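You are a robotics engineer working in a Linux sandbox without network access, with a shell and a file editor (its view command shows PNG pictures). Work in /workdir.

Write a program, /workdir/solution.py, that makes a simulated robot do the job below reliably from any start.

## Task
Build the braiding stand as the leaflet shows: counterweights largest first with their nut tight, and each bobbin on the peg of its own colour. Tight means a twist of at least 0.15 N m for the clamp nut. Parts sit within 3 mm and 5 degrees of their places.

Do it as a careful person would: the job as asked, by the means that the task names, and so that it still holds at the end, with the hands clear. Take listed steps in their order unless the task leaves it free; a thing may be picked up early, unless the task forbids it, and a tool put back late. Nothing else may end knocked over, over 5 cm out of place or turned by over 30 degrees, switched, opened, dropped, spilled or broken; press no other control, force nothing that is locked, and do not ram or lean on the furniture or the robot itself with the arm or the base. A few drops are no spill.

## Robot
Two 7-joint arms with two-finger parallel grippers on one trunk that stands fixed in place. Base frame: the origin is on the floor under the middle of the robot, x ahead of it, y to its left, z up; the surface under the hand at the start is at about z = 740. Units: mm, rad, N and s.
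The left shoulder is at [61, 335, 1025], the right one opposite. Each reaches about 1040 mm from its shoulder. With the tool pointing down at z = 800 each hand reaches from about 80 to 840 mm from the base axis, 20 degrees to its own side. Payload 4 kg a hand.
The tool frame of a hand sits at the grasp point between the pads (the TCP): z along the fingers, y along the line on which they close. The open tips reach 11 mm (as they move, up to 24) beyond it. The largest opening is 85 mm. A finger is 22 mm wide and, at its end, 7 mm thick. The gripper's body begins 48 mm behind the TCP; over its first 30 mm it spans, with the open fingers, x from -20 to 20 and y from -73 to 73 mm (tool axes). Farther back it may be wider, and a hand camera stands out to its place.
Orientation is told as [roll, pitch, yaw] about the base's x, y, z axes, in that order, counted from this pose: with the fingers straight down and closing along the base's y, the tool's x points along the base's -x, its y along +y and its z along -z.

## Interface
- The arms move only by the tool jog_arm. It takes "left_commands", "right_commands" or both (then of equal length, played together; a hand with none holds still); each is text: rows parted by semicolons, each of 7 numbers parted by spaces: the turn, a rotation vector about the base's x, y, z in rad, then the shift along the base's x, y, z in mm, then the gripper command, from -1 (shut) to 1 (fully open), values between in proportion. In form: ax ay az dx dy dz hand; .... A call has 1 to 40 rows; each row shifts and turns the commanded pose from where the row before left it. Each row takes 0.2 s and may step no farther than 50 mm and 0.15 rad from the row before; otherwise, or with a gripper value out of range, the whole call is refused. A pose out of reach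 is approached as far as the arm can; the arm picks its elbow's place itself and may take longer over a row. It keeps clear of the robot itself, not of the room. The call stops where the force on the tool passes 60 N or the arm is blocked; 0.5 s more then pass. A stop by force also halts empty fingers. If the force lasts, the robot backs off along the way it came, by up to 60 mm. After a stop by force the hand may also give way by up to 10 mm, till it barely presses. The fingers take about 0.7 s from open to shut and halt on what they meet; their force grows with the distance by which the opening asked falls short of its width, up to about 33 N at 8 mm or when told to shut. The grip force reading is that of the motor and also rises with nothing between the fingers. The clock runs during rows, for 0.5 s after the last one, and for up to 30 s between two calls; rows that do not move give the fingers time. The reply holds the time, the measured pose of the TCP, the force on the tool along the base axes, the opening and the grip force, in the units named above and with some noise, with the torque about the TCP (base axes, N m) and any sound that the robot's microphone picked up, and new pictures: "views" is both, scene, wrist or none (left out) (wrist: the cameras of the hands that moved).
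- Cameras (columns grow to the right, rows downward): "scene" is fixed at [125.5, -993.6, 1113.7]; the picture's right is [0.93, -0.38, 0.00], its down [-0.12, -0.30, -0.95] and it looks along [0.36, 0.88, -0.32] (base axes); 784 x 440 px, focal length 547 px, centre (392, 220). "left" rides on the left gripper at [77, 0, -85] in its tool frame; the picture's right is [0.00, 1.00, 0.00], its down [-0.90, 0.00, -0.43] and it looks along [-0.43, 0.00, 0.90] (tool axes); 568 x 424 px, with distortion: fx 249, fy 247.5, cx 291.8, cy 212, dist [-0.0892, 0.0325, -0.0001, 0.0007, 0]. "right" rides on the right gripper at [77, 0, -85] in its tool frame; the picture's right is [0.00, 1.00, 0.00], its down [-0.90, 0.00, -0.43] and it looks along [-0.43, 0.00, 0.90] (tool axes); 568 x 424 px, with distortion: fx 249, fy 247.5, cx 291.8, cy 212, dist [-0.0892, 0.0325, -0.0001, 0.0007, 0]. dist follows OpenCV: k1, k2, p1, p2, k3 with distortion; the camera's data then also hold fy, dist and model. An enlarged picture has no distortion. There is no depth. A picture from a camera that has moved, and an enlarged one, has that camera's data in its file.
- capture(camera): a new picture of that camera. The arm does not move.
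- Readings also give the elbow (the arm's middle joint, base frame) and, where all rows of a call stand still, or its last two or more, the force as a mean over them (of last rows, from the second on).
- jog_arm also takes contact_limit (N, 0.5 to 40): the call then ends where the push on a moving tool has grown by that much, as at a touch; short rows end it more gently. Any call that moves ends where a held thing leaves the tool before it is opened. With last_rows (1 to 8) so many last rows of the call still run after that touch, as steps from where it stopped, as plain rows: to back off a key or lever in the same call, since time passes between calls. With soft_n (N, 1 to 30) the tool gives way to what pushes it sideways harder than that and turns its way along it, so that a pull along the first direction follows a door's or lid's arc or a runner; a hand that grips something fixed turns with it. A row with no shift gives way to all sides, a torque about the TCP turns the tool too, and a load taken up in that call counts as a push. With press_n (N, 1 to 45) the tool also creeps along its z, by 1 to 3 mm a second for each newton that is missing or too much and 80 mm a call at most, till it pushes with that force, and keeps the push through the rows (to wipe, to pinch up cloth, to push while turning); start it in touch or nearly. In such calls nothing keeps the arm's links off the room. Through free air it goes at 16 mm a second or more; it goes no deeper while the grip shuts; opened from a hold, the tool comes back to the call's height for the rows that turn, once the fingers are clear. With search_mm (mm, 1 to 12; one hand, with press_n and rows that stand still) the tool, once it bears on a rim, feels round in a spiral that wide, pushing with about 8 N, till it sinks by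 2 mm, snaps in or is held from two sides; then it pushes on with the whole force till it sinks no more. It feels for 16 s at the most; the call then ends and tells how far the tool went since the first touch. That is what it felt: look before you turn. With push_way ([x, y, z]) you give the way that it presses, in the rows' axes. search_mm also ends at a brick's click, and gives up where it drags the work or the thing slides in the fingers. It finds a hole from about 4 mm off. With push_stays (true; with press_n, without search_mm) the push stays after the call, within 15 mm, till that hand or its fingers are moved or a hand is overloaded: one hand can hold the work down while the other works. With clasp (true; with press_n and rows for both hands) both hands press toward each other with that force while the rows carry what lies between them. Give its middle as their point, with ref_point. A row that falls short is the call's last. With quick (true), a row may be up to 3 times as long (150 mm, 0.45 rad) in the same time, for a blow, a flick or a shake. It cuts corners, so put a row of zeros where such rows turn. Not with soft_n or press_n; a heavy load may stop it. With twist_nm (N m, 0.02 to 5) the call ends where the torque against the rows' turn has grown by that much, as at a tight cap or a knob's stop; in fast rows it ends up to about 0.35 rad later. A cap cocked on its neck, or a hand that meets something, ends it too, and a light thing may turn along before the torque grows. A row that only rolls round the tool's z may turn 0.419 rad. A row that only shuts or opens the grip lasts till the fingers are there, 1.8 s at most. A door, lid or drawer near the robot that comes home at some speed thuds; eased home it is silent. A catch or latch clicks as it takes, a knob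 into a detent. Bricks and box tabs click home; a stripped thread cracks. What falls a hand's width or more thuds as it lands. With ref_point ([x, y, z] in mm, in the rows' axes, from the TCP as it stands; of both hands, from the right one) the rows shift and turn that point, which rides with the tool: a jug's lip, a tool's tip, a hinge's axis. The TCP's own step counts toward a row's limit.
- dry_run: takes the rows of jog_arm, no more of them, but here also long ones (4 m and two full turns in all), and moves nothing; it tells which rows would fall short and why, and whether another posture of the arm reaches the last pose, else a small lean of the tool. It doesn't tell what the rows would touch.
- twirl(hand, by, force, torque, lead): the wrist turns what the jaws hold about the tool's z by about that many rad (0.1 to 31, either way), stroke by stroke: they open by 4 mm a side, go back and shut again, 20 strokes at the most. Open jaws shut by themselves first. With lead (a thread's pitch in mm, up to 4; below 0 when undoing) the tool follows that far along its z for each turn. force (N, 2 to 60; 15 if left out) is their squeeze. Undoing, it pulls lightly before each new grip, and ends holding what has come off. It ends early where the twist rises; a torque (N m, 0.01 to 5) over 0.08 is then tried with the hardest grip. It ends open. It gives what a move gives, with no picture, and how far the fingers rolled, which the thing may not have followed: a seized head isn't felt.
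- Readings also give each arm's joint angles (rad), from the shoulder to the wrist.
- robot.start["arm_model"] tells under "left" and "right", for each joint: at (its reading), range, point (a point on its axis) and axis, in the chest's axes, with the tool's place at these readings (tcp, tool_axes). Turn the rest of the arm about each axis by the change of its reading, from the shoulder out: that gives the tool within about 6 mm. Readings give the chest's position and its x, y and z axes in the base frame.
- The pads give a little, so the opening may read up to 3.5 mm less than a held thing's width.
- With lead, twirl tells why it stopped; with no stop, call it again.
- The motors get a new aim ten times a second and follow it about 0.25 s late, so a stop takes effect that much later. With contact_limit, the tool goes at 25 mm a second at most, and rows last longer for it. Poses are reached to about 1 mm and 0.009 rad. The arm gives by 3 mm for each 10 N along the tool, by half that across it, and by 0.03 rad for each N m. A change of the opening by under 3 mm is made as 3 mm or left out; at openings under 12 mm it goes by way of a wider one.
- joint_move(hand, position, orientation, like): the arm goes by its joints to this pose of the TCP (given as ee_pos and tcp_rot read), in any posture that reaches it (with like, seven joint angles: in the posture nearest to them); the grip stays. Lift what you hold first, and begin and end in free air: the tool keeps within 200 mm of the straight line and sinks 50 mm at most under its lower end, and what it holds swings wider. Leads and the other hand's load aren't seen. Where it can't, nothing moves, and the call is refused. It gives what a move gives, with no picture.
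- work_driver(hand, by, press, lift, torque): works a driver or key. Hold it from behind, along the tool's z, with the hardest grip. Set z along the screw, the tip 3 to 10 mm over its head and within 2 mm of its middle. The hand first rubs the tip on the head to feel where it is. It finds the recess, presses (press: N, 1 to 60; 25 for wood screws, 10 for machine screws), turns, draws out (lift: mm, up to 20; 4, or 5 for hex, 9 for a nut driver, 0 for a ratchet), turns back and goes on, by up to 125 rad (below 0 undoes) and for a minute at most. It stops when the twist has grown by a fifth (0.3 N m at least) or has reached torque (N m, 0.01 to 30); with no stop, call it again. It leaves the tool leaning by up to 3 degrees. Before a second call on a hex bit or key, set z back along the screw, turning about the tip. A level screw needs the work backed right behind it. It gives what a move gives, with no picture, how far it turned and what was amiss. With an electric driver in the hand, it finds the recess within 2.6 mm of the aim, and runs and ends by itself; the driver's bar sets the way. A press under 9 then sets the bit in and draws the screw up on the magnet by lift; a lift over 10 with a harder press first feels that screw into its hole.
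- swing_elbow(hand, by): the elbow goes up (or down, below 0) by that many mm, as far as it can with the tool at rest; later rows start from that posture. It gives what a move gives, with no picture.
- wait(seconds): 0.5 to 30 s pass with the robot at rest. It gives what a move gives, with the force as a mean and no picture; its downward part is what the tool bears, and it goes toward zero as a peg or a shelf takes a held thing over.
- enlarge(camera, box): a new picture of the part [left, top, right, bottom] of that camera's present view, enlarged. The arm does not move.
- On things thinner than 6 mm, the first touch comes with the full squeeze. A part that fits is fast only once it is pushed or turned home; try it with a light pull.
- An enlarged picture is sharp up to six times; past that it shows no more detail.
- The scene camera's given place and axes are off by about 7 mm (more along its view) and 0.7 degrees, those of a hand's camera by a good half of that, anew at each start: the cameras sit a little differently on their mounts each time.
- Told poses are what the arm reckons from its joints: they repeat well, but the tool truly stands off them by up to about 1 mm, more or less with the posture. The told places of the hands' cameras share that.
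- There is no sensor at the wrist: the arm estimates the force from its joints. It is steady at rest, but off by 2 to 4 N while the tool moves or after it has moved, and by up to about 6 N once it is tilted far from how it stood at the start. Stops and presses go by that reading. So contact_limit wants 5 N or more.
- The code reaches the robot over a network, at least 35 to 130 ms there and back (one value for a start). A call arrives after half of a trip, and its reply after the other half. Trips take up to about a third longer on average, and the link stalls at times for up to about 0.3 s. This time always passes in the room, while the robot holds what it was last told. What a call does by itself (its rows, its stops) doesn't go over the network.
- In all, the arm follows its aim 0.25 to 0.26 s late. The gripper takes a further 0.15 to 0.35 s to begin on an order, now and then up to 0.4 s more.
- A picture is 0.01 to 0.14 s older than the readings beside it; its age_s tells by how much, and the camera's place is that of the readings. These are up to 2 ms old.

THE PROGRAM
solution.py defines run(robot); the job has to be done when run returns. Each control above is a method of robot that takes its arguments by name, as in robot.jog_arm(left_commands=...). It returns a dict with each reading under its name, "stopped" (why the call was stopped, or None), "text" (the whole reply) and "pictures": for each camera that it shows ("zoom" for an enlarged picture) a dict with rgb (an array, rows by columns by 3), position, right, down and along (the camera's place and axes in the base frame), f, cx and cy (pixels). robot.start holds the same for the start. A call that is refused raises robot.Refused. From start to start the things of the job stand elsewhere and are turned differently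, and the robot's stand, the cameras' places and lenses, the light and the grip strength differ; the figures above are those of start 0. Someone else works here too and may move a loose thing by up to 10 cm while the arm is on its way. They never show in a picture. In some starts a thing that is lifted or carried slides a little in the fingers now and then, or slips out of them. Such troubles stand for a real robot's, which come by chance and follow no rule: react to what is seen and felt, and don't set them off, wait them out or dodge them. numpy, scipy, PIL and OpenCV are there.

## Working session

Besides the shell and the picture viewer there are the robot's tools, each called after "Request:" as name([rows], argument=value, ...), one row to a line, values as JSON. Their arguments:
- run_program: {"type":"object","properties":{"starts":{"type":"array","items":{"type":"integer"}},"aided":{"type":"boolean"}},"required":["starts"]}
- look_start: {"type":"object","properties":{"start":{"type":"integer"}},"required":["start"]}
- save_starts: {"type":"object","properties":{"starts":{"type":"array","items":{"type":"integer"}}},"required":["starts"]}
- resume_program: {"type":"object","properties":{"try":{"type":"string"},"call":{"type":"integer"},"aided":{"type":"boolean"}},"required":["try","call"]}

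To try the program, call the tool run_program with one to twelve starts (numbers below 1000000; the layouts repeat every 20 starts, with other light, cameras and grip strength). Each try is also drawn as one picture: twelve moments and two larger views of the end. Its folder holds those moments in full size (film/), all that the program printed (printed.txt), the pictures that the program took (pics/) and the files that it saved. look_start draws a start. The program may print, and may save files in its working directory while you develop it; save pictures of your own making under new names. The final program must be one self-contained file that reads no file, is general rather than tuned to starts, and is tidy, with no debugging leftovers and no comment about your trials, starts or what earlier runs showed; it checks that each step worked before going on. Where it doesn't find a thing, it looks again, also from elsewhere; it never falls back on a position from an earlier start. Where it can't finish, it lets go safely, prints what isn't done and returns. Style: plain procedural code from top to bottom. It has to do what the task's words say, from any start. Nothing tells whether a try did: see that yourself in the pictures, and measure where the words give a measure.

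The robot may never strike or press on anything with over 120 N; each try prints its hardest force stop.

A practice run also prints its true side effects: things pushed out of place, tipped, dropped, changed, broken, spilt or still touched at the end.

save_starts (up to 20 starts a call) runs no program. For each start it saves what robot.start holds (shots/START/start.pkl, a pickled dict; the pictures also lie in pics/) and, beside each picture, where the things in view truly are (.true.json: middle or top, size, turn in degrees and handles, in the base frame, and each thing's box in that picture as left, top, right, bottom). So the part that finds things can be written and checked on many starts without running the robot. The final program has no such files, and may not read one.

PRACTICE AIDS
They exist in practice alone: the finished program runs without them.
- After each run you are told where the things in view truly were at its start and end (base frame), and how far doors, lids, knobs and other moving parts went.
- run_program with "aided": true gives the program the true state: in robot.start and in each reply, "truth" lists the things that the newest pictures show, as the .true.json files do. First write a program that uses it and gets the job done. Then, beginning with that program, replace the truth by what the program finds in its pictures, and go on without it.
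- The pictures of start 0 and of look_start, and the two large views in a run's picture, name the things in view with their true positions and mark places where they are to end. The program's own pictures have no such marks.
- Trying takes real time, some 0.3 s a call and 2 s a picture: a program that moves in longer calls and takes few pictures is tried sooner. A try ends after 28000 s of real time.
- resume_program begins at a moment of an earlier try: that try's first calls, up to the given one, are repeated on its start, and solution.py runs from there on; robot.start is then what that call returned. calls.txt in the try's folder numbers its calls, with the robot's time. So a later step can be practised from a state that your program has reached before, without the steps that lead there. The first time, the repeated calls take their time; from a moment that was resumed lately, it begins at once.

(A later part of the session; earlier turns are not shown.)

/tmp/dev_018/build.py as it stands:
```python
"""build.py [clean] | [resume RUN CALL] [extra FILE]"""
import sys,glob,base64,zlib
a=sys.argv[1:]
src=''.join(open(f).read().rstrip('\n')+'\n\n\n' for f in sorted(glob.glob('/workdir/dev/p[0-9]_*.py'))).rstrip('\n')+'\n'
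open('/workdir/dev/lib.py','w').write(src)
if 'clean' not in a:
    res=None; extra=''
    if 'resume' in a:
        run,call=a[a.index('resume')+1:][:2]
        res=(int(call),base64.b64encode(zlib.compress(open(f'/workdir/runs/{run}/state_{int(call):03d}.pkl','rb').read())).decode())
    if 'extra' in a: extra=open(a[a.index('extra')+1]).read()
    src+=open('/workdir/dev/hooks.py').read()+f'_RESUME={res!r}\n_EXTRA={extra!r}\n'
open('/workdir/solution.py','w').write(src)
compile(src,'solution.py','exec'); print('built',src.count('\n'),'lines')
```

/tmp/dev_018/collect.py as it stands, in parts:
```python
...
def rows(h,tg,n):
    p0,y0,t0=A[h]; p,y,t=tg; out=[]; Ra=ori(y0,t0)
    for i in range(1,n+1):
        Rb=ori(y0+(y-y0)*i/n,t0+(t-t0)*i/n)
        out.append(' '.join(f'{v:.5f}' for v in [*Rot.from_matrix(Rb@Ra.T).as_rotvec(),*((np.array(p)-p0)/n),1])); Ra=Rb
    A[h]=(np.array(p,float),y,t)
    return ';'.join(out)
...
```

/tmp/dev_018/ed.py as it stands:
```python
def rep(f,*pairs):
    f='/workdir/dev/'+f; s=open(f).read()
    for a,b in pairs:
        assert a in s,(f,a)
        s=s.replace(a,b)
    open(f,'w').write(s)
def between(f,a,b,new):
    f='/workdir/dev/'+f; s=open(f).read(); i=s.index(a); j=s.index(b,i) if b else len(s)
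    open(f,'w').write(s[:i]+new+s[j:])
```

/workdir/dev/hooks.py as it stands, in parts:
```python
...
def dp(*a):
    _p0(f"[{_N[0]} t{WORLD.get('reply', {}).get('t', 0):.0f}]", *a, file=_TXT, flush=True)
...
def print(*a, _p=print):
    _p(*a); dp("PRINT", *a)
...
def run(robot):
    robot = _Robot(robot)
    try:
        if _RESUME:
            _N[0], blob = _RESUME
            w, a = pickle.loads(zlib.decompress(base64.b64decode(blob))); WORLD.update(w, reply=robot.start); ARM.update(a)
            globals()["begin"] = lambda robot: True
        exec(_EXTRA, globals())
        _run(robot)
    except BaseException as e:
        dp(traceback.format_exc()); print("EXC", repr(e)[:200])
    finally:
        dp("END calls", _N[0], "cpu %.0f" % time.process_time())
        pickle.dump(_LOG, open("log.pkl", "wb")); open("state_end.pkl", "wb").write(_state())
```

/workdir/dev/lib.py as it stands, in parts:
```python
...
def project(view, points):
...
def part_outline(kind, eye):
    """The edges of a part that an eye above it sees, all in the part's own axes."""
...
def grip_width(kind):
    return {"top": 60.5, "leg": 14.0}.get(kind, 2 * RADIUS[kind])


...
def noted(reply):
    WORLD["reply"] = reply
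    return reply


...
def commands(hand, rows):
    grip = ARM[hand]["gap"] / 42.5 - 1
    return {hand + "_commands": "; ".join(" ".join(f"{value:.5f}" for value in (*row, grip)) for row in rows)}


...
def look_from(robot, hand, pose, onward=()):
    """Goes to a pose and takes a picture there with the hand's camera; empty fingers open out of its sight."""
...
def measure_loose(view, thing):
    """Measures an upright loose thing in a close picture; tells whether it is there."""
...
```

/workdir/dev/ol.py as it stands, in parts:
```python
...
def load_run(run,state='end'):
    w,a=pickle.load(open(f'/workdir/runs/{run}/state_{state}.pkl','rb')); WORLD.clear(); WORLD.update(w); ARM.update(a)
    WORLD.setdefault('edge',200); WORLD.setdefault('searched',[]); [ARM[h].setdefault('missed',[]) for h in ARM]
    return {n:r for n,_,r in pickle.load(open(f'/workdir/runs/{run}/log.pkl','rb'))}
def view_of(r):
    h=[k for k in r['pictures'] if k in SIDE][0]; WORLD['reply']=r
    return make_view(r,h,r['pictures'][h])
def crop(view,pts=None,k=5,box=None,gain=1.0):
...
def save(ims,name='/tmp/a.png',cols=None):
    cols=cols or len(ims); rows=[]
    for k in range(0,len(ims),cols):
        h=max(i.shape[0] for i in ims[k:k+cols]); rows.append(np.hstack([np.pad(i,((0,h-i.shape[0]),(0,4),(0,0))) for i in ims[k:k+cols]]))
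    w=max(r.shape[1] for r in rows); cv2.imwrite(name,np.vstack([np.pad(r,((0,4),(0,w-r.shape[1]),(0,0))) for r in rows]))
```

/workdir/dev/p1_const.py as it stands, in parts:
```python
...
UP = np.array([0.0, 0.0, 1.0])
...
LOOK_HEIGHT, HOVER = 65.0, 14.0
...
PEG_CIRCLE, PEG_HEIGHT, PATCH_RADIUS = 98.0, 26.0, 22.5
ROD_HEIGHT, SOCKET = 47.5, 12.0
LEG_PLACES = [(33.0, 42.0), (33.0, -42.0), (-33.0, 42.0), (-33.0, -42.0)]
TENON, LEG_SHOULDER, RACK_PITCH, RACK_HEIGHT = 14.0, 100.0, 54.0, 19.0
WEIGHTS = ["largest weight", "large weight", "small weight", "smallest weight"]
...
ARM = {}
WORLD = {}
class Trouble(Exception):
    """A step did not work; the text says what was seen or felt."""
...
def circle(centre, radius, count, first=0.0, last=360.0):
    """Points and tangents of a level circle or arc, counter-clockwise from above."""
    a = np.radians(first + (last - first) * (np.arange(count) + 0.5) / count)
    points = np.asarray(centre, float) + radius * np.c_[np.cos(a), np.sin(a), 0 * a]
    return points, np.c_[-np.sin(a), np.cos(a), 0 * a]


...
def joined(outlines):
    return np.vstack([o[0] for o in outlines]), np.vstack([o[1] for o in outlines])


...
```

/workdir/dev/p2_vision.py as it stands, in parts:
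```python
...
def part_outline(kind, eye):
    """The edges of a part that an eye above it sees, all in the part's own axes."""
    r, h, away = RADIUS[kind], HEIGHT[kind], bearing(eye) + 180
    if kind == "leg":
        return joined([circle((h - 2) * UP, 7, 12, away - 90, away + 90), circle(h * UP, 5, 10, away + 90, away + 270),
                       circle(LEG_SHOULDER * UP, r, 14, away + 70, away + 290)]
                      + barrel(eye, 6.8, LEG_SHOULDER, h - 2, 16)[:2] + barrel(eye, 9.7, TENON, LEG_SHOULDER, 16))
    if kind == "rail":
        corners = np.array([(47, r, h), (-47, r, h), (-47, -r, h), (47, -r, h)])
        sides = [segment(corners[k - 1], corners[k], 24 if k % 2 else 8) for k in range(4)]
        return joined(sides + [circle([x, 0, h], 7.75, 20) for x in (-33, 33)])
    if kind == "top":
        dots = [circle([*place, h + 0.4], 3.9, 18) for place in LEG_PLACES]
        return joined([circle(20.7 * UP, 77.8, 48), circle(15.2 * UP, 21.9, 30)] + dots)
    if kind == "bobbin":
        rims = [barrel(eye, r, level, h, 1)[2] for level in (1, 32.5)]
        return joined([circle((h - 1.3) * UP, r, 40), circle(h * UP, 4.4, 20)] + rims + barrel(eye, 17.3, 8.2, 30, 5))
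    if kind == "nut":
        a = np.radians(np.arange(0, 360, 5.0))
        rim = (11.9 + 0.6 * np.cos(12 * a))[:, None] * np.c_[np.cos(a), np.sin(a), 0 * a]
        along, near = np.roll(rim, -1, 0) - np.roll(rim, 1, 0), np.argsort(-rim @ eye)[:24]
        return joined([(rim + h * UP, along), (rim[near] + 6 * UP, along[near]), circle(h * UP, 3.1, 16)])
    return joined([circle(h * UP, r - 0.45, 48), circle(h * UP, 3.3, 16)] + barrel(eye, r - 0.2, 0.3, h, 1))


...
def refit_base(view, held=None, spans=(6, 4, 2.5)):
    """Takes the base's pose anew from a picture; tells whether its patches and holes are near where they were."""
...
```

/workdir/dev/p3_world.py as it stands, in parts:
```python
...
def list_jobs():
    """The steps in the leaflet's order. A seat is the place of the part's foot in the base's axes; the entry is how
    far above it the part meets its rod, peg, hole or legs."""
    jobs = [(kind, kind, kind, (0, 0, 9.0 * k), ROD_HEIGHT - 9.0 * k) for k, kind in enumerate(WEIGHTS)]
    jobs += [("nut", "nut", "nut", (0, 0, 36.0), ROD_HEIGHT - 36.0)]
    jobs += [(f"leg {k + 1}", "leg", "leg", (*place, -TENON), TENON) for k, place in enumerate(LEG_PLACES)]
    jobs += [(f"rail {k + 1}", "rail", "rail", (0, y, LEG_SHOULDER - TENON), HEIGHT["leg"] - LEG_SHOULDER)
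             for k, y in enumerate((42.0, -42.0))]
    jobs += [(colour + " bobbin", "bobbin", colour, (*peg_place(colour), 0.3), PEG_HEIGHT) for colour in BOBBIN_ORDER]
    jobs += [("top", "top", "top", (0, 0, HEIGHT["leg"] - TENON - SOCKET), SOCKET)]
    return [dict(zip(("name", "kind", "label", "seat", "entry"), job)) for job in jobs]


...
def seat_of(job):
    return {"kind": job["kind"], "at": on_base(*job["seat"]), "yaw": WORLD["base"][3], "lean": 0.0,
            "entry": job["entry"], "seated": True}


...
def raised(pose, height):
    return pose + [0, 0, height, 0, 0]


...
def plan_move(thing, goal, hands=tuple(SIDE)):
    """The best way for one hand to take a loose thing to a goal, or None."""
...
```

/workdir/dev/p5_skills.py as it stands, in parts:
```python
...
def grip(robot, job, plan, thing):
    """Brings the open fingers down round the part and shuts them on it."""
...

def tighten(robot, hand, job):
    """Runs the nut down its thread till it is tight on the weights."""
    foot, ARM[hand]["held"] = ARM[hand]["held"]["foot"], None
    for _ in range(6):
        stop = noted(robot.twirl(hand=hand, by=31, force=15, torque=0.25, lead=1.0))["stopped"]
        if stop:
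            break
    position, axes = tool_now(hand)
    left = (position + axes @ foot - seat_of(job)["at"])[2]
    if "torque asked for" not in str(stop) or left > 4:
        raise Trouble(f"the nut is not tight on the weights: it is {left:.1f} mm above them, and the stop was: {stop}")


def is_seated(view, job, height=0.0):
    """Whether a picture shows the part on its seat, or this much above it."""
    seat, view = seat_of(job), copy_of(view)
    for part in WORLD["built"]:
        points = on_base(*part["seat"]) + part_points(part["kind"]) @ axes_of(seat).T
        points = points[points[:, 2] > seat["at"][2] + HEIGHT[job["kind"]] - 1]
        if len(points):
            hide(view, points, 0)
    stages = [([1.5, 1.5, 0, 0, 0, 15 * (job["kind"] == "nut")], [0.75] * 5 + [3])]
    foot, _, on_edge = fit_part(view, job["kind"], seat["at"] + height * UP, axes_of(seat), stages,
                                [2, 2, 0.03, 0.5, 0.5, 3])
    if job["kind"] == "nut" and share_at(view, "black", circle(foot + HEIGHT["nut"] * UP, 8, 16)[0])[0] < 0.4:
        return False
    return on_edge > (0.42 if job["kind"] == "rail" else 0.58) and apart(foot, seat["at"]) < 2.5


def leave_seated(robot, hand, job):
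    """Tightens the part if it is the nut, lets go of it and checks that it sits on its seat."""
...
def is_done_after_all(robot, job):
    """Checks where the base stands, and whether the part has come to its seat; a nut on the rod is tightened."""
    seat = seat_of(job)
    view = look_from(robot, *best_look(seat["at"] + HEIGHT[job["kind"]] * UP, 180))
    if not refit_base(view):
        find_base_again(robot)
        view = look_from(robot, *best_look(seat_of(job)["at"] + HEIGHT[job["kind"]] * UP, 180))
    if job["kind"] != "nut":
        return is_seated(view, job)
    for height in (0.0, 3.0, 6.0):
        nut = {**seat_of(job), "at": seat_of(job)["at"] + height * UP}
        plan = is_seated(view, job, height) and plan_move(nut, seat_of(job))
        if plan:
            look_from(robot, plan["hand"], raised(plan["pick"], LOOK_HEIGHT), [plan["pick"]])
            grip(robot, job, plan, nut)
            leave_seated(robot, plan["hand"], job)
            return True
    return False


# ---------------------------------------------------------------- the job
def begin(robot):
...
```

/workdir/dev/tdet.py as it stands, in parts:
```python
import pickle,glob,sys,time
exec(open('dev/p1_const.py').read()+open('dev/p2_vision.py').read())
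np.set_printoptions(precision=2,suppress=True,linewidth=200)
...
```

```bash
cd /workdir; cat > /tmp/e.py <<'E'
exec(open('/workdir/dev/ed.py').read())
between('p5_skills.py','def tighten(','def is_seated(','''def tighten(robot, hand, job):
    """Runs the nut down its thread till it is tight on the weights."""
    ARM[hand]["held"] = None
    for _ in range(6):
        reply = noted(robot.twirl(hand=hand, by=31, force=15, torque=0.25, lead=1.0))
        job["turned"] += reply["fingers rolled"]
        if reply["stopped"]:
            break
    if "torque asked for" not in str(reply["stopped"]):
        raise Trouble(f"the nut does not get tight: {reply['stopped']}")
    if job["turned"] < 0.6 * NUT_RUN:
        noted(robot.twirl(hand=hand, by=-job["turned"] - 3, force=15, lead=-1.0))
        job["turned"] = 0.0
        raise Trouble("the nut binds before it is down on the weights")


''')
rep('p1_const.py',("ROD_HEIGHT, SOCKET = 47.5, 12.0\n","ROD_HEIGHT, SOCKET = 47.5, 12.0\nNUT_RUN = 6 * 2 * np.pi\n"))
rep('p3_world.py',('''[dict(zip(("name", "kind", "label", "seat", "entry"), job)) for job in jobs]''','''[dict(zip(("name", "kind", "label", "seat", "entry"), job), turned=0.0) for job in jobs]'''))
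rep('p2_vision.py',('''        return joined([(rim + h * UP, along), (rim[near] + 6 * UP, along[near]), circle(h * UP, 3.1, 16)])''',
'''        lower = 6 if np.hypot(*eye[:2]) > 0.3 * abs(eye[2]) else h
        return joined([(rim + h * UP, along), (rim[near] + lower * UP, along[near]), circle(h * UP, 3.1, 16)])'''))
between('p5_skills.py','''    for height in (0.0, 3.0, 6.0):
        nut =''','# ---------------------------------------------------------------- the job','''    nut = {**seat_of(job), "at": seat_of(job)["at"] + 3 * UP}
    plan = any(is_seated(view, job, height) for height in (0.0, 3.0, 6.0)) and plan_move(nut, seat_of(job))
    if plan:
        look_from(robot, plan["hand"], raised(plan["pick"], LOOK_HEIGHT), [plan["pick"]])
        grip(robot, job, plan, nut)
        leave_seated(robot, plan["hand"], job)
    return bool(plan)


''')
E
python3 /tmp/e.py; python3 dev/build.py
cat > /tmp/t.py <<'E'
exec(open('/workdir/dev/ol.py').read())
L=load_run('020_start55'); WORLD['built']=WORLD['built'][:4]
job=list_jobs()[4]
fp=fit_part
def fit_part(*a):
    r=fp(*a); print('   ',r[0]-a[2],r[2]); return r
for n in (101,125,137,151,160):
    v=view_of(L[n]); refit_base(v); print(n,[is_seated(v,job,h) for h in (0,3,6)])
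E
python3 /tmp/t.py; python3 - <<'E'
import pickle
# which keys does twirl give?
import re
print([l for l in open('/workdir/runs/020_start55/dev.txt') if 'rolled' in l][:2])
E
grep -rn "rolled" /workdir/runs/0*/printed.txt | head -3
```

```text
built 2013 lines
    [-1.46  0.34  0.  ] 0.375
    [-0.8   1.89  0.  ] 0.3482142857142857
    [1.63 1.44 0.  ] 0.41964285714285715
101 [False, False, False]
    [ 1.12 -1.43  0.  ] 0.5446428571428571
    [ 1.34 -1.34  0.  ] 0.5089285714285714
    [ 1.57 -1.98  0.  ] 0.6785714285714286
125 [np.False_, np.False_, False]
    [ 0.89 -1.42  0.  ] 0.5357142857142857
    [ 1.03 -1.72  0.  ] 0.6696428571428571
    [ 1.37 -2.11  0.  ] 0.6964285714285714
137 [np.False_, True, False]
    [ 1.01 -1.38  0.  ] 0.5089285714285714
    [ 1.55 -1.48  0.  ] 0.5
    [ 1.65 -1.95  0.  ] 0.6875
151 [np.False_, np.False_, False]
    [ 0.2  -0.48  0.  ] 0.9107142857142857
    [ 1.02 -1.71 -0.  ] 0.9107142857142857
    [ 1.86 -3.07 -0.  ] 0.5892857142857143
160 [True, True, False]
['[118 t251]       text: fingers rolled: 16.232 | strokes: 6\n', '[119 t315]       text: fingers rolled: 12.566 | strokes: 5\n']
```

```bash
cd /workdir; cat > /tmp/t.py <<'E'
exec(open('/workdir/dev/ol.py').read())
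L=load_run('020_start55'); WORLD['built']=WORLD['built'][:4]
job=list_jobs()[4]
fp=fit_part; ims=[]
def fit_part(v,kind,foot,axes,*a):
    r=fp(v,kind,foot,axes,*a); print('   ',r[0]-foot,r[2], (v['origin']-foot))
    c=project(v,foot+16*UP).astype(int)
    for f,ax in ((foot,axes),r[:2]):
        ims.append(crop(v,f+part_outline('nut',(v['origin']-f)@ax)[0]@ax.T,7,box=(c[0]-28,c[1]-28,c[0]+28,c[1]+28),gain=0.6))
    return r
for n in (125,137,151):
    v=view_of(L[n]); b=WORLD['base'].copy(); refit_base(v); print(n,WORLD['base']-b,[is_seated(v,job,h) for h in (0,)])
save(ims[0::2]+ims[1::2],cols=3)
E
python3 /tmp/t.py
```

```text
    [ 0.97 -1.37  0.  ] 0.5714285714285714 [ 22.75 -32.23 186.15]
125 [-0.23  0.05 -0.02 -0.02] [np.False_]
    [ 0.93 -1.52  0.  ] 0.5535714285714286 [ 21.64 -32.77 184.97]
137 [0.17 0.2  0.04 0.09] [np.False_]
    [ 1.13 -1.36  0.  ] 0.5446428571428571 [ 21.87 -32.09 185.04]
151 [-0.11 -0.4  -0.01 -0.09] [np.False_]
```

View /tmp/a.png

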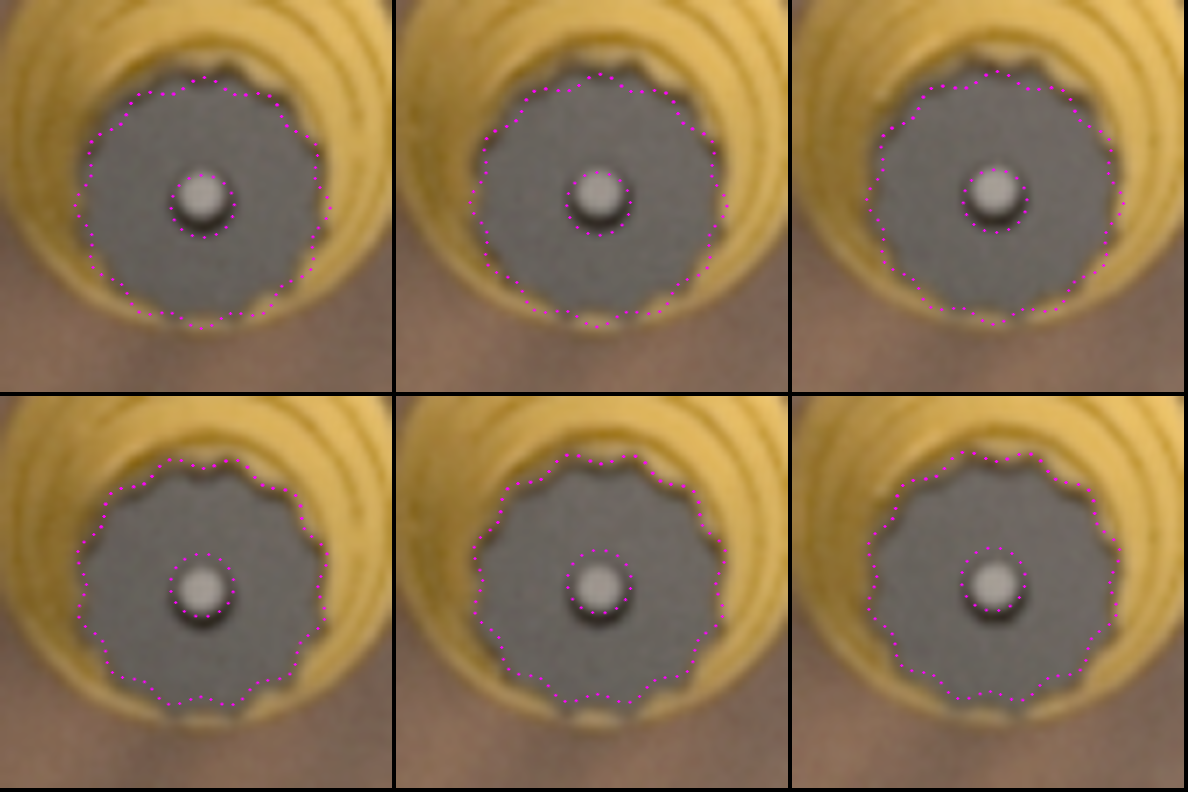

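```bash
cd /workdir; cat > /tmp/e.py <<'E'
exec(open('/workdir/dev/ed.py').read())
between('p2_vision.py','''        along, near = np.roll(rim, -1, 0)''','''    return joined([circle(h * UP, r - 0.45, 48)''','''        along, near = np.roll(rim, -1, 0) - np.roll(rim, 1, 0), np.argsort(-rim @ eye)[:30]
        levels = np.where(np.isin(np.arange(len(rim)), near), 6, h)[:, None]
        upper = h if np.hypot(*eye[:2]) > 0.3 * abs(eye[2]) else 6
        return joined([(rim + levels * UP, along), (rim[near] + upper * UP, along[near]), circle(h * UP, 3.1, 16)])
''')
E
python3 /tmp/e.py; python3 dev/build.py
cat > /tmp/t.py <<'E'
exec(open('/workdir/dev/ol.py').read())
import re
job=list_jobs()[4]
fp=fit_part
def fit_part(*a):
    r=fp(*a); print(' %.1f %.2f'%(np.linalg.norm(r[0]-a[2]),r[2]),end=''); return r
L=load_run('020_start55'); WORLD['built']=WORLD['built'][:4]
for n in (101,125,137,151,160):
    v=view_of(L[n]); refit_base(v); print(n,[bool(is_seated(v,job,h)) for h in (0,3,6)])
for d in sorted(glob.glob('/workdir/runs/020_*')):
    L=load_run(d.split('/')[-1]); WORLD['built']=WORLD['built'][:4]
    for l in open(d+'/dev.txt'):
        if 'seated nut True' in l: n=int(l[1:].split()[0])
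        if 'fit nut foot' in l and '740.' in l.split(' d ')[0] and 'first' not in dir(): pass
    v=view_of(L[n]); refit_base(v); print(d[-7:],n,[bool(is_seated(v,job,h)) for h in (0,)])
    for l in open(d+'/dev.txt'):
        if 'fit nut foot' in l:
            m=re.match(r'\[(\d+) .*foot \[([^]]*)\].*edge (\S+)',l); n=int(m[1]); f=np.array(m[2].split(),float)
            if abs(f[2]-740)<.01:
                print('   loose',n,m[3],end=''); print(measure_loose(view_of(L[n]),{'kind':'nut','at':f,'yaw':0}))
E
python3 /tmp/t.py
cat > dev/x_drop.py <<'E'
_rng = np.random.default_rng(int(abs(sum(_START["left_ee_pos"])) * 10) + _SEED)
_dropped = set()
_play0 = play
def play(robot, hand, rows, views="none", **options):
    held = ARM[hand]["held"]; job = WORLD["jobs"][0] if WORLD.get("jobs") else None
    if held is not None and len(rows) > 6 and not options and job["name"] not in _dropped and np.hypot(*np.sum(rows, 0)[3:5]) > 60:
        _dropped.add(job["name"])
        if _rng.random() < _DROP.get(job["kind"], 0):
            k = int(_rng.integers(1, min(len(rows) - 2, 34))) if _rng.random() < 0.5 else int(_rng.integers(1, min(len(rows) - 2, 9)))
            first = commands(hand, rows[:k])[hand + "_commands"]
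            ARM[hand]["gap"] = min(85, grip_width(job["kind"]) + 16)
            second = commands(hand, rows[k:k + 3])[hand + "_commands"]
            noted(robot.jog_arm(**{hand + "_commands": first + "; " + second}, views="none"))
            dp("DROP INJECTED", job["name"], k, "of", len(rows))
            ARM[hand]["gap"] = 0.0
            return _play0(robot, hand, [np.zeros(6)])
    return _play0(robot, hand, rows, views, **options)
_list0 = list_jobs
def list_jobs():
    return [job for job in _list0() if job["kind"] in _KINDS]
E
sed -i 's/        exec(_EXTRA, globals())/        globals()["_START"] = robot.start; exec(_EXTRA, globals())/' dev/hooks.py
(echo '_SEED=1; _DROP={"leg":0.7,"rail":0.9}; _KINDS=("leg","rail")'; cat dev/x_drop.py) > /tmp/x.py; python3 dev/build.py extra /tmp/x.py
```

```text
built 2014 lines
 2.3 0.54 3.2 0.58 3.1 0.43101 [False, False, False]
 0.2 0.90 0.8 0.87 1.4 0.86125 [True, True, True]
 0.3 0.84 0.8 0.87 1.4 0.87137 [True, True, True]
 0.2 0.73 0.9 0.78 1.5 0.75151 [True, True, True]
 0.5 0.92 2.0 0.92 3.2 0.72160 [True, True, False]
 0.8 0.77start42 140 [True]
   loose 122 0.85 0.2 0.87True
   loose 125 0.75 0.1 0.71True
   loose 125 0.72 0.1 0.70True
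 0.4 0.78start44 116 [True]
   loose 97 0.92 0.1 0.92True
   loose 100 0.64 0.2 0.68True
   loose 100 0.70 0.2 0.68True
 0.2 0.81start45 118 [True]
   loose 101 0.80 0.1 0.81True
   loose 104 0.86 0.0 0.84True
 0.5 0.91start51 154 [True]
   loose 139 0.91 0.0 0.92True
   loose 142 0.90 0.0 0.93True
 0.2 0.92start54 127 [True]
   loose 112 0.86 0.0 0.87True
   loose 115 0.84 0.1 0.80True
 0.5 0.92start55 160 [True]
   loose 93 0.93 0.1 0.93True
   loose 107 0.93 0.1 0.93True
   loose 110 0.82 0.0 0.80True
   loose 110 0.80 0.0 0.80True
 0.2 0.86start57 133 [True]
   loose 117 0.95 0.0 0.95True
   loose 120 0.87 0.0 0.87True
   loose 120 0.87 0.0 0.87True
 0.5 0.83start58 123 [True]
   loose 102 0.92 0.0 0.91True
   loose 107 0.86 0.0 0.85True
   loose 107 0.86 0.0 0.85True
built 2014 lines
```

Request:
run_program(starts=[0,1,2,3,6,8,9,13], aided=true)

```text
start 0: the program ran to its end; ended at 1559 s after 728 calls; force stops 0; side effects: none; picture: runs/021_start0/film.png
truly, at the start (base frame, mm): round stand base middle [440.0, -85.0, 776.0], turned -90.0 degrees; largest counterweight middle [507.0, -518.0, 744.0], turned 157.0 degrees; large counterweight middle [424.0, -431.0, 744.0], turned 141.0 degrees; small counterweight middle [269.0, -208.0, 744.0], turned 11.0 degrees; smallest counterweight middle [413.0, -353.0, 744.0], turned 20.0 degrees; stand leg middle [569.0, -261.0, 835.0], turned -89.0 degrees; stand leg middle [570.0, -315.0, 835.0], turned -89.0 degrees; stand leg middle [571.0, -369.0, 835.0], turned -89.0 degrees; stand leg middle [571.0, -423.0, 835.0], turned -89.0 degrees; leg rail middle [442.0, -269.0, 747.0], turned -112.0 degrees; leg rail middle [408.0, -543.0, 747.0], turned 66.0 degrees; weighted bobbin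 middle [539.0, 84.0, 759.0], turned -15.0 degrees; weighted bobbin middle [354.0, 286.0, 759.0], turned -175.0 degrees; weighted bobbin middle [306.0, 458.0, 759.0], turned -111.0 degrees; weighted bobbin middle [290.0, 191.0, 759.0], turned 125.0 degrees; weighted bobbin middle [458.0, 93.0, 759.0], turned 58.0 degrees
truly, at the end (base frame, mm): round stand base middle [440.0, -85.0, 776.0], turned -90.0 degrees; largest counterweight middle [507.0, -518.0, 744.0], turned 157.0 degrees; large counterweight middle [424.0, -431.0, 744.0], turned 141.0 degrees; small counterweight middle [269.0, -208.0, 744.0], turned 11.0 degrees; smallest counterweight middle [413.0, -354.0, 744.0], turned 20.0 degrees; stand leg middle [473.0, -127.0, 840.0], turned -130.0 degrees; stand leg middle [407.0, -43.0, 840.0], turned -89.0 degrees; stand leg middle [407.0, -127.0, 840.0], turned 52.0 degrees; stand leg middle [473.0, -43.0, 840.0], turned -89.0 degrees; leg rail middle [440.0, -43.0, 856.0], turned -91.0 degrees; leg rail middle [431.0, -317.0, 753.0], turned 54.0 degrees; weighted bobbin middle [539.0, 84.0, 759.0], turned -15.0 degrees; weighted bobbin middle [354.0, 286.0, 759.0], turned -175.0 degrees; weighted bobbin middle [306.0, 458.0, 759.0], turned -111.0 degrees; weighted bobbin middle [290.0, 191.0, 759.0], turned 125.0 degrees; weighted bobbin middle [458.0, 93.0, 759.0], turned 58.0 degrees
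leg 2: the leg has left the fingers
leg 3: the leg has left the fingers
leg 4: the leg has left the fingers
rail 1: the rail has left the fingers
rail 2: the rail has left the fingers
rail 2: the rail 2 is not where it seemed to be
rail 2: the rail 2 is not where it seemed to be
rail 2: the rail 2 is not where it seemed to be
rail 2: the rail 2 is not where it seemed to be
rail 2: the rail 2 is not where it seemed to be
rail 2: the rail 2 is not where it seemed to be
rail 2: the rail 2 is not where it seemed to be
rail 2: the rail 2 is not where it seemed to be
rail 2: the rail 2 is not where it seemed to be
rail 2: the rail 2 is not where it seemed to be
rail 2: the rail 2 is not where it seemed to be
Not done: rail 2

start 1: the program ran to its end; ended at 636 s after 323 calls; force stops 0; side effects: none; picture: runs/021_start1/film.png
truly, at the start (base frame, mm): round stand base middle [480.0, -31.0, 776.0], turned -88.0 degrees; largest counterweight middle [376.0, -220.0, 744.0], turned 46.0 degrees; large counterweight middle [440.0, -496.0, 744.0], turned 10.0 degrees; small counterweight middle [409.0, -308.0, 744.0], turned 79.0 degrees; smallest counterweight middle [307.0, -293.0, 744.0], turned 32.0 degrees; stand leg middle [573.0, -215.0, 835.0], turned -89.0 degrees; stand leg middle [574.0, -269.0, 835.0], turned -89.0 degrees; stand leg middle [574.0, -323.0, 835.0], turned -89.0 degrees; stand leg middle [575.0, -377.0, 835.0], turned -89.0 degrees; leg rail middle [567.0, -511.0, 747.0], turned 45.0 degrees; leg rail middle [351.0, -385.0, 747.0], turned 122.0 degrees; weighted bobbin middle [321.0, 147.0, 759.0], turned -56.0 degrees; weighted bobbin middle [301.0, 428.0, 759.0], turned 175.0 degrees; weighted bobbin middle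 [300.0, 213.0, 759.0], turned -37.0 degrees; weighted bobbin middle [400.0, 482.0, 759.0], turned -108.0 degrees; weighted bobbin middle [399.0, 394.0, 759.0], turned 159.0 degrees
truly, at the end (base frame, mm): round stand base middle [480.0, -31.0, 776.0], turned -88.0 degrees; largest counterweight middle [376.0, -220.0, 744.0], turned 46.0 degrees; large counterweight middle [440.0, -496.0, 744.0], turned 10.0 degrees; small counterweight middle [409.0, -308.0, 744.0], turned 79.0 degrees; smallest counterweight middle [307.0, -293.0, 744.0], turned 32.0 degrees; stand leg middle [445.0, 9.0, 840.0], turned -162.0 degrees; stand leg middle [448.0, -75.0, 840.0], turned 120.0 degrees; stand leg middle [514.0, -72.0, 840.0], turned -88.0 degrees; stand leg middle [511.0, 12.0, 840.0], turned 74.0 degrees; leg rail middle [478.0, 11.0, 856.0], turned 92.0 degrees; leg rail middle [429.0, -304.0, 755.0], turned 128.0 degrees; weighted bobbin middle [321.0, 147.0, 759.0], turned -56.0 degrees; weighted bobbin middle [301.0, 428.0, 759.0], turned 175.0 degrees; weighted bobbin middle [300.0, 213.0, 759.0], turned -37.0 degrees; weighted bobbin middle [400.0, 482.0, 759.0], turned -108.0 degrees; weighted bobbin middle [399.0, 394.0, 759.0], turned 159.0 degrees
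leg 1: the leg has left the fingers
leg 1: the base is not where it was
leg 3: the leg has left the fingers
leg 4: the leg has left the fingers
leg 4: the fingers shut to 19.6 mm on the leg 4
rail 1: the rail has left the fingers
rail 2: the rail has left the fingers
rail 2: no hand can bring the rail 2 to its place
rail 2: 1.00471 is not a number from -1 to 1
rail 2: 1.00471 is not a number from -1 to 1
rail 2: 1.00471 is not a number from -1 to 1
rail 2: 1.00471 is not a number from -1 to 1
rail 2: 1.00471 is not a number from -1 to 1
rail 2: 1.00471 is not a number from -1 to 1
rail 2: 1.00471 is not a number from -1 to 1
rail 2: 1.00471 is not a number from -1 to 1
rail 2: 1.00471 is not a number from -1 to 1
rail 2: 1.00471 is not a number from -1 to 1
rail 2: 1.00471 is not a number from -1 to 1
rail 2: 1.00471 is not a number from -1 to 1
Standing clear: 1.00471 is not a number from -1 to 1
Not done: rail 2

start 2: the program ran to its end; ended at 263 s after 118 calls; force stops 0; side effects: none; picture: runs/021_start2/film.png
truly, at the start (base frame, mm): round stand base middle [582.0, -93.0, 776.0], turned -88.0 degrees; largest counterweight middle [459.0, -279.0, 744.0], turned 34.0 degrees; large counterweight middle [553.0, -274.0, 744.0], turned 122.0 degrees; small counterweight middle [448.0, -445.0, 744.0], turned -101.0 degrees; smallest counterweight middle [631.0, -268.0, 744.0], turned 41.0 degrees; stand leg middle [739.0, -273.0, 835.0], turned -92.0 degrees; stand leg middle [737.0, -327.0, 835.0], turned -92.0 degrees; stand leg middle [736.0, -381.0, 835.0], turned -92.0 degrees; stand leg middle [734.0, -435.0, 835.0], turned -92.0 degrees; leg rail middle [528.0, -555.0, 747.0], turned -32.0 degrees; leg rail middle [599.0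, -354.0, 747.0], turned -109.0 degrees; weighted bobbin middle [748.0, 11.0, 759.0], turned 174.0 degrees; weighted bobbin middle [494.0, 183.0, 759.0], turned 41.0 degrees; weighted bobbin middle [668.0, 341.0, 759.0], turned 155.0 degrees; weighted bobbin middle [564.0, 100.0, 759.0], turned 66.0 degrees; weighted bobbin middle [555.0, 340.0, 759.0], turned -173.0 degrees
truly, at the end (base frame, mm): round stand base middle [582.0, -93.0, 776.0], turned -88.0 degrees; largest counterweight middle [459.0, -279.0, 744.0], turned 34.0 degrees; large counterweight middle [553.0, -275.0, 744.0], turned 123.0 degrees; small counterweight middle [448.0, -445.0, 744.0], turned -101.0 degrees; smallest counterweight middle [635.0, -284.0, 744.0], turned 38.0 degrees; stand leg middle [535.0, -227.0, 750.0], turned -91.0 degrees; stand leg middle [616.0, -134.0, 840.0], turned -90.0 degrees; stand leg middle [613.0, -50.0, 840.0], turned -56.0 degrees; stand leg middle [734.0, -435.0, 835.0], turned -92.0 degrees; leg rail middle [528.0, -555.0, 747.0], turned -32.0 degrees; leg rail middle [599.0, -354.0, 747.0], turned -109.0 degrees; weighted bobbin middle [748.0, 11.0, 759.0], turned 174.0 degrees; weighted bobbin middle [494.0, 183.0, 759.0], turned 41.0 degrees; weighted bobbin middle [668.0, 341.0, 759.0], turned 155.0 degrees; weighted bobbin middle [564.0, 100.0, 759.0], turned 66.0 degrees; weighted bobbin middle [555.0, 340.0, 759.0], turned -173.0 degrees
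leg 1: the leg has left the fingers
leg 3: the leg has left the fingers
leg 3: no hand can bring the leg 3 to its place
leg 3: 1.00471 is not a number from -1 to 1
leg 3: 1.00471 is not a number from -1 to 1
leg 3: 1.00471 is not a number from -1 to 1
leg 3: 1.00471 is not a number from -1 to 1
leg 3: 1.00471 is not a number from -1 to 1
leg 3: 1.00471 is not a number from -1 to 1
leg 3: 1.00471 is not a number from -1 to 1
leg 3: 1.00471 is not a number from -1 to 1
leg 3: 1.00471 is not a number from -1 to 1
leg 3: 1.00471 is not a number from -1 to 1
leg 3: 1.00471 is not a number from -1 to 1
leg 3: 1.00471 is not a number from -1 to 1
Standing clear: 1.00471 is not a number from -1 to 1
Not done: leg 3, leg 4, rail 1, rail 2

start 3: the program ran to its end; ended at 564 s after 270 calls; force stops 0; side effects: none; picture: runs/021_start3/film.png
truly, at the start (base frame, mm): round stand base middle [524.0, -96.0, 776.0], turned -91.0 degrees; largest counterweight middle [541.0, -505.0, 744.0], turned -178.0 degrees; large counterweight middle [351.0, -450.0, 744.0], turned 156.0 degrees; small counterweight middle [409.0, -280.0, 744.0], turned -20.0 degrees; smallest counterweight middle [423.0, -396.0, 744.0], turned 54.0 degrees; stand leg middle [639.0, -290.0, 835.0], turned -72.0 degrees; stand leg middle [656.0, -341.0, 835.0], turned -72.0 degrees; stand leg middle [672.0, -392.0, 835.0], turned -72.0 degrees; stand leg middle [689.0, -444.0, 835.0], turned -72.0 degrees; leg rail middle [422.0, -546.0, 747.0], turned -99.0 degrees; leg rail middle [521.0, -349.0, 747.0], turned 94.0 degrees; weighted bobbin middle [699.0, -13.0, 759.0], turned 4.0 degrees; weighted bobbin middle [370.0, 341.0, 759.0], turned -1.0 degrees; weighted bobbin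 middle [320.0, 208.0, 759.0], turned -148.0 degrees; weighted bobbin middle [538.0, 183.0, 759.0], turned 33.0 degrees; weighted bobbin middle [452.0, 96.0, 759.0], turned -63.0 degrees
truly, at the end (base frame, mm): round stand base middle [524.0, -96.0, 776.0], turned -91.0 degrees; largest counterweight middle [541.0, -505.0, 744.0], turned -178.0 degrees; large counterweight middle [351.0, -450.0, 744.0], turned 156.0 degrees; small counterweight middle [409.0, -280.0, 744.0], turned -20.0 degrees; smallest counterweight middle [423.0, -396.0, 744.0], turned 54.0 degrees; stand leg middle [491.0, -54.0, 840.0], turned -92.0 degrees; stand leg middle [556.0, -139.0, 840.0], turned -73.0 degrees; stand leg middle [557.0, -55.0, 840.0], turned -63.0 degrees; stand leg middle [490.0, -138.0, 840.0], turned 115.0 degrees; leg rail middle [524.0, -54.0, 856.0], turned -91.0 degrees; leg rail middle [523.0, -138.0, 856.0], turned -91.0 degrees; weighted bobbin middle [699.0, -13.0, 759.0], turned 4.0 degrees; weighted bobbin middle [370.0, 341.0, 759.0], turned -1.0 degrees; weighted bobbin middle [320.0, 208.0, 759.0], turned -148.0 degrees; weighted bobbin middle [538.0, 183.0, 759.0], turned 33.0 degrees; weighted bobbin middle [452.0, 96.0, 759.0], turned -63.0 degrees
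leg 1: the leg has left the fingers
leg 2: the leg has left the fingers
leg 3: the leg has left the fingers
leg 4: the leg has left the fingers
leg 4: the fingers shut to 20.0 mm on the leg 4
rail 1: the rail has left the fingers
rail 2: the rail has left the fingers
The braiding stand is built.

start 6: the program ran to its end; ended at 1131 s after 558 calls; force stops 0; side effects: none; picture: runs/021_start6/film.png
truly, at the start (base frame, mm): round stand base middle [533.0, 70.0, 776.0], turned -93.0 degrees; largest counterweight middle [544.0, -180.0, 744.0], turned 15.0 degrees; large counterweight middle [378.0, -384.0, 744.0], turned 35.0 degrees; small counterweight middle [398.0, -184.0, 744.0], turned 101.0 degrees; smallest counterweight middle [396.0, -111.0, 744.0], turned -91.0 degrees; stand leg middle [647.0, -111.0, 835.0], turned -91.0 degrees; stand leg middle [646.0, -164.0, 835.0], turned -91.0 degrees; stand leg middle [645.0, -218.0, 835.0], turned -91.0 degrees; stand leg middle [643.0, -272.0, 835.0], turned -91.0 degrees; leg rail middle [409.0, -273.0, 747.0], turned 93.0 degrees; leg rail middle [633.0, -354.0, 747.0], turned -74.0 degrees; weighted bobbin middle [502.0, 585.0, 759.0], turned -122.0 degrees; weighted bobbin middle [360.0, 401.0, 759.0], turned -175.0 degrees; weighted bobbin middle [530.0, 471.0, 759.0], turned -59.0 degrees; weighted bobbin middle [340.0, 84.0, 759.0], turned -172.0 degrees; weighted bobbin middle [474.0, 353.0, 759.0], turned 152.0 degrees
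truly, at the end (base frame, mm): round stand base middle [533.0, 71.0, 776.0], turned -93.0 degrees; largest counterweight middle [544.0, -180.0, 744.0], turned 15.0 degrees; large counterweight middle [378.0, -384.0, 744.0], turned 35.0 degrees; small counterweight middle [398.0, -184.0, 744.0], turned 101.0 degrees; smallest counterweight middle [396.0, -111.0, 744.0], turned -91.0 degrees; stand leg middle [566.0, 26.0, 840.0], turned -60.0 degrees; stand leg middle [501.0, 30.0, 840.0], turned -136.0 degrees; stand leg middle [503.0, 115.0, 840.0], turned -85.0 degrees; stand leg middle [569.0, 111.0, 840.0], turned -99.0 degrees; leg rail middle [534.0, 28.0, 861.0], turned 86.0 degrees; leg rail middle [536.0, 113.0, 856.0], turned -94.0 degrees; weighted bobbin middle [502.0, 585.0, 759.0], turned -122.0 degrees; weighted bobbin middle [360.0, 401.0, 759.0], turned -175.0 degrees; weighted bobbin middle [530.0, 471.0, 759.0], turned -59.0 degrees; weighted bobbin middle [340.0, 84.0, 759.0], turned -172.0 degrees; weighted bobbin middle [474.0, 353.0, 759.0], turned 152.0 degrees
leg 2: the leg has left the fingers
leg 2: the fingers shut to 19.5 mm on the leg 2
leg 2: the fingers shut to 19.5 mm on the leg 2
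leg 2: the fingers shut to 19.5 mm on the leg 2
leg 2: the leg has left the fingers
leg 3: the leg has left the fingers
leg 3: the right arm stopped 28 mm short: stopped in row 8 (right hand): the force on the tool changed by as much as was asked; the commanded pose now lies on the row's line, as far along as the tool got
leg 4: the leg has left the fingers
rail 1: the rail has left the fingers
rail 2: the rail has left the fingers
rail 2: the fingers shut to 29.1 mm on the rail 2
The braiding stand is built.

start 8: the program ran to its end; ended at 577 s after 211 calls; force stops 0; side effects: none; picture: runs/021_start8/film.png
truly, at the start (base frame, mm): round stand base middle [540.0, -85.0, 776.0], turned -90.0 degrees; largest counterweight middle [522.0, -485.0, 744.0], turned -5.0 degrees; large counterweight middle [566.0, -400.0, 744.0], turned -106.0 degrees; small counterweight middle [409.0, -525.0, 744.0], turned 57.0 degrees; smallest counterweight middle [740.0, -295.0, 744.0], turned -131.0 degrees; stand leg middle [660.0, -299.0, 835.0], turned -91.0 degrees; stand leg middle [659.0, -353.0, 835.0], turned -91.0 degrees; stand leg middle [657.0, -407.0, 835.0], turned -91.0 degrees; stand leg middle [656.0, -461.0, 835.0], turned -91.0 degrees; leg rail middle [415.0, -284.0, 747.0], turned -96.0 degrees; leg rail middle [400.0, -391.0, 747.0], turned -112.0 degrees; weighted bobbin middle [471.0, 81.0, 759.0], turned 176.0 degrees; weighted bobbin middle [461.0, 151.0, 759.0], turned 167.0 degrees; weighted bobbin middle [435.0, 310.0, 759.0], turned -155.0 degrees; weighted bobbin middle [516.0, 353.0, 759.0], turned 58.0 degrees; weighted bobbin middle [398.0, 204.0, 759.0], turned -58.0 degrees
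truly, at the end (base frame, mm): round stand base middle [540.0, -85.0, 776.0], turned -90.0 degrees; largest counterweight middle [522.0, -485.0, 744.0], turned -5.0 degrees; large counterweight middle [566.0, -400.0, 744.0], turned -106.0 degrees; small counterweight middle [409.0, -525.0, 744.0], turned 57.0 degrees; smallest counterweight middle [740.0, -295.0, 744.0], turned -131.0 degrees; stand leg middle [681.0, -129.0, 750.0], turned -2.0 degrees; stand leg middle [573.0, -127.0, 840.0], turned -91.0 degrees; stand leg middle [508.0, -397.0, 750.0], turned 31.0 degrees; stand leg middle [573.0, -43.0, 840.0], turned 79.0 degrees; leg rail middle [415.0, -284.0, 747.0], turned -96.0 degrees; leg rail middle [400.0, -391.0, 747.0], turned -112.0 degrees; weighted bobbin middle [471.0, 81.0, 759.0], turned 176.0 degrees; weighted bobbin middle [461.0, 151.0, 759.0], turned 167.0 degrees; weighted bobbin middle [435.0, 310.0, 759.0], turned -155.0 degrees; weighted bobbin middle [516.0, 353.0, 759.0], turned 58.0 degrees; weighted bobbin middle [398.0, 204.0, 759.0], turned -58.0 degrees
leg 1: the leg has left the fingers
leg 2: the leg has left the fingers
leg 3: the leg has left the fingers
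leg 3: no hand can bring the leg 3 to its place
leg 3: no hand can bring the leg 3 to its place
leg 3: no hand can bring the leg 3 to its place
leg 3: no hand can bring the leg 3 to its place
leg 3: no hand can bring the leg 3 to its place
leg 3: no hand can bring the leg 3 to its place
leg 3: no hand can bring the leg 3 to its place
leg 3: no hand can bring the leg 3 to its place
leg 3: no hand can bring the leg 3 to its place
leg 3: no hand can bring the leg 3 to its place
leg 3: no hand can bring the leg 3 to its place
leg 3: no hand can bring the leg 3 to its place
leg 3: no hand can bring the leg 3 to its place
Not done: leg 3, leg 4, rail 1, rail 2

start 9: the program ran to its end; ended at 562 s after 259 calls; force stops 0; side effects: none; picture: runs/021_start9/film.png
truly, at the start (base frame, mm): round stand base middle [506.0, 82.0, 776.0], turned -89.0 degrees; largest counterweight middle [639.0, -333.0, 744.0], turned -117.0 degrees; large counterweight middle [441.0, -335.0, 744.0], turned 40.0 degrees; small counterweight middle [519.0, -368.0, 744.0], turned 111.0 degrees; smallest counterweight middle [462.0, -105.0, 744.0], turned -24.0 degrees; stand leg middle [621.0, -91.0, 835.0], turned -82.0 degrees; stand leg middle [628.0, -145.0, 835.0], turned -82.0 degrees; stand leg middle [636.0, -198.0, 835.0], turned -82.0 degrees; stand leg middle [643.0, -252.0, 835.0], turned -82.0 degrees; leg rail middle [478.0, -251.0, 747.0], turned -70.0 degrees; leg rail middle [314.0, 15.0, 747.0], turned -164.0 degrees; weighted bobbin middle [429.0, 356.0, 759.0], turned 91.0 degrees; weighted bobbin middle [366.0, 259.0, 759.0], turned 146.0 degrees; weighted bobbin middle [429.0, 532.0, 759.0], turned 19.0 degrees; weighted bobbin middle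 [347.0, 521.0, 759.0], turned -146.0 degrees; weighted bobbin middle [607.0, 572.0, 759.0], turned 49.0 degrees
truly, at the end (base frame, mm): round stand base middle [506.0, 82.0, 776.0], turned -89.0 degrees; largest counterweight middle [639.0, -333.0, 744.0], turned -117.0 degrees; large counterweight middle [441.0, -335.0, 744.0], turned 40.0 degrees; small counterweight middle [519.0, -368.0, 744.0], turned 111.0 degrees; smallest counterweight middle [462.0, -105.0, 744.0], turned -24.0 degrees; stand leg middle [552.0, 4.0, 774.0], turned -134.0 degrees; stand leg middle [540.0, 40.0, 840.0], turned -81.0 degrees; stand leg middle [472.0, 123.0, 840.0], turned -71.0 degrees; stand leg middle [538.0, 125.0, 840.0], turned -44.0 degrees; leg rail middle [478.0, -251.0, 747.0], turned -70.0 degrees; leg rail middle [314.0, 15.0, 747.0], turned -164.0 degrees; weighted bobbin middle [429.0, 356.0, 759.0], turned 91.0 degrees; weighted bobbin middle [366.0, 259.0, 759.0], turned 146.0 degrees; weighted bobbin middle [429.0, 532.0, 759.0], turned 19.0 degrees; weighted bobbin middle [347.0, 521.0, 759.0], turned -146.0 degrees; weighted bobbin middle [607.0, 572.0, 759.0], turned 49.0 degrees
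leg 1: the leg has left the fingers
leg 1: the leg 1 does not show on its seat
leg 1: the fingers shut to 20.0 mm on the leg 1
leg 2: the leg has left the fingers
leg 2: the right arm stopped 24 mm short: stopped in row 4 (right hand): the force on the tool changed by as much as was asked; the commanded pose now lies on the row's line, as far along as the tool got
leg 4: no hand can bring the leg 4 to its place
leg 4: 1.00235 is not a number from -1 to 1
leg 4: 1.00235 is not a number from -1 to 1
leg 4: 1.00235 is not a number from -1 to 1
leg 4: 1.00235 is not a number from -1 to 1
leg 4: 1.00235 is not a number from -1 to 1
leg 4: 1.00235 is not a number from -1 to 1
leg 4: 1.00235 is not a number from -1 to 1
leg 4: 1.00235 is not a number from -1 to 1
leg 4: 1.00235 is not a number from -1 to 1
leg 4: 1.00235 is not a number from -1 to 1
leg 4: 1.00235 is not a number from -1 to 1
leg 4: 1.00235 is not a number from -1 to 1
leg 4: 1.00235 is not a number from -1 to 1
Standing clear: 1.00235 is not a number from -1 to 1
Not done: leg 4, rail 1, rail 2

start 13: the program ran to its end; ended at 838 s after 444 calls; force stops 0; side effects: none; picture: runs/021_start13/film.png
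truly, at the start (base frame, mm): round stand base middle [545.0, 51.0, 776.0], turned -92.0 degrees; largest counterweight middle [492.0, -125.0, 744.0], turned 17.0 degrees; large counterweight middle [411.0, -142.0, 744.0], turned -123.0 degrees; small counterweight middle [354.0, -61.0, 744.0], turned 18.0 degrees; smallest counterweight middle [777.0, -276.0, 744.0], turned 14.0 degrees; stand leg middle [650.0, -154.0, 835.0], turned -90.0 degrees; stand leg middle [650.0, -208.0, 835.0], turned -90.0 degrees; stand leg middle [650.0, -262.0, 835.0], turned -90.0 degrees; stand leg middle [650.0, -316.0, 835.0], turned -90.0 degrees; leg rail middle [372.0, -249.0, 747.0], turned -9.0 degrees; leg rail middle [475.0, -368.0, 747.0], turned 81.0 degrees; weighted bobbin middle [735.0, 104.0, 759.0], turned -10.0 degrees; weighted bobbin middle [349.0, 118.0, 759.0], turned 51.0 degrees; weighted bobbin middle [415.0, 566.0, 759.0], turned 132.0 degrees; weighted bobbin middle [494.0, 424.0, 759.0], turned -38.0 degrees; weighted bobbin middle [428.0, 412.0, 759.0], turned -167.0 degrees
truly, at the end (base frame, mm): round stand base middle [545.0, 51.0, 776.0], turned -92.0 degrees; largest counterweight middle [492.0, -125.0, 744.0], turned 17.0 degrees; large counterweight middle [411.0, -142.0, 744.0], turned -123.0 degrees; small counterweight middle [354.0, -61.0, 744.0], turned 18.0 degrees; smallest counterweight middle [777.0, -276.0, 744.0], turned 14.0 degrees; stand leg middle [580.0, 92.0, 840.0], turned -92.0 degrees; stand leg middle [577.0, 9.0, 840.0], turned 23.0 degrees; stand leg middle [511.0, 11.0, 840.0], turned -77.0 degrees; stand leg middle [514.0, 94.0, 840.0], turned -31.0 degrees; leg rail middle [544.0, 9.0, 856.0], turned 88.0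 degrees; leg rail middle [547.0, 94.0, 856.0], turned 88.0 degrees; weighted bobbin middle [735.0, 104.0, 759.0], turned -10.0 degrees; weighted bobbin middle [349.0, 118.0, 759.0], turned 51.0 degrees; weighted bobbin middle [415.0, 566.0, 759.0], turned 132.0 degrees; weighted bobbin middle [494.0, 424.0, 759.0], turned -38.0 degrees; weighted bobbin middle [428.0, 412.0, 759.0], turned -167.0 degrees
leg 1: the leg has left the fingers
leg 2: the leg has left the fingers
leg 2: the leg 2 does not go in
leg 2: the fingers shut to 19.8 mm on the leg 2
leg 3: the leg has left the fingers
leg 4: the leg has left the fingers
leg 4: the fingers shut to 19.5 mm on the leg 4
rail 1: the rail has left the fingers
The braiding stand is built.
```

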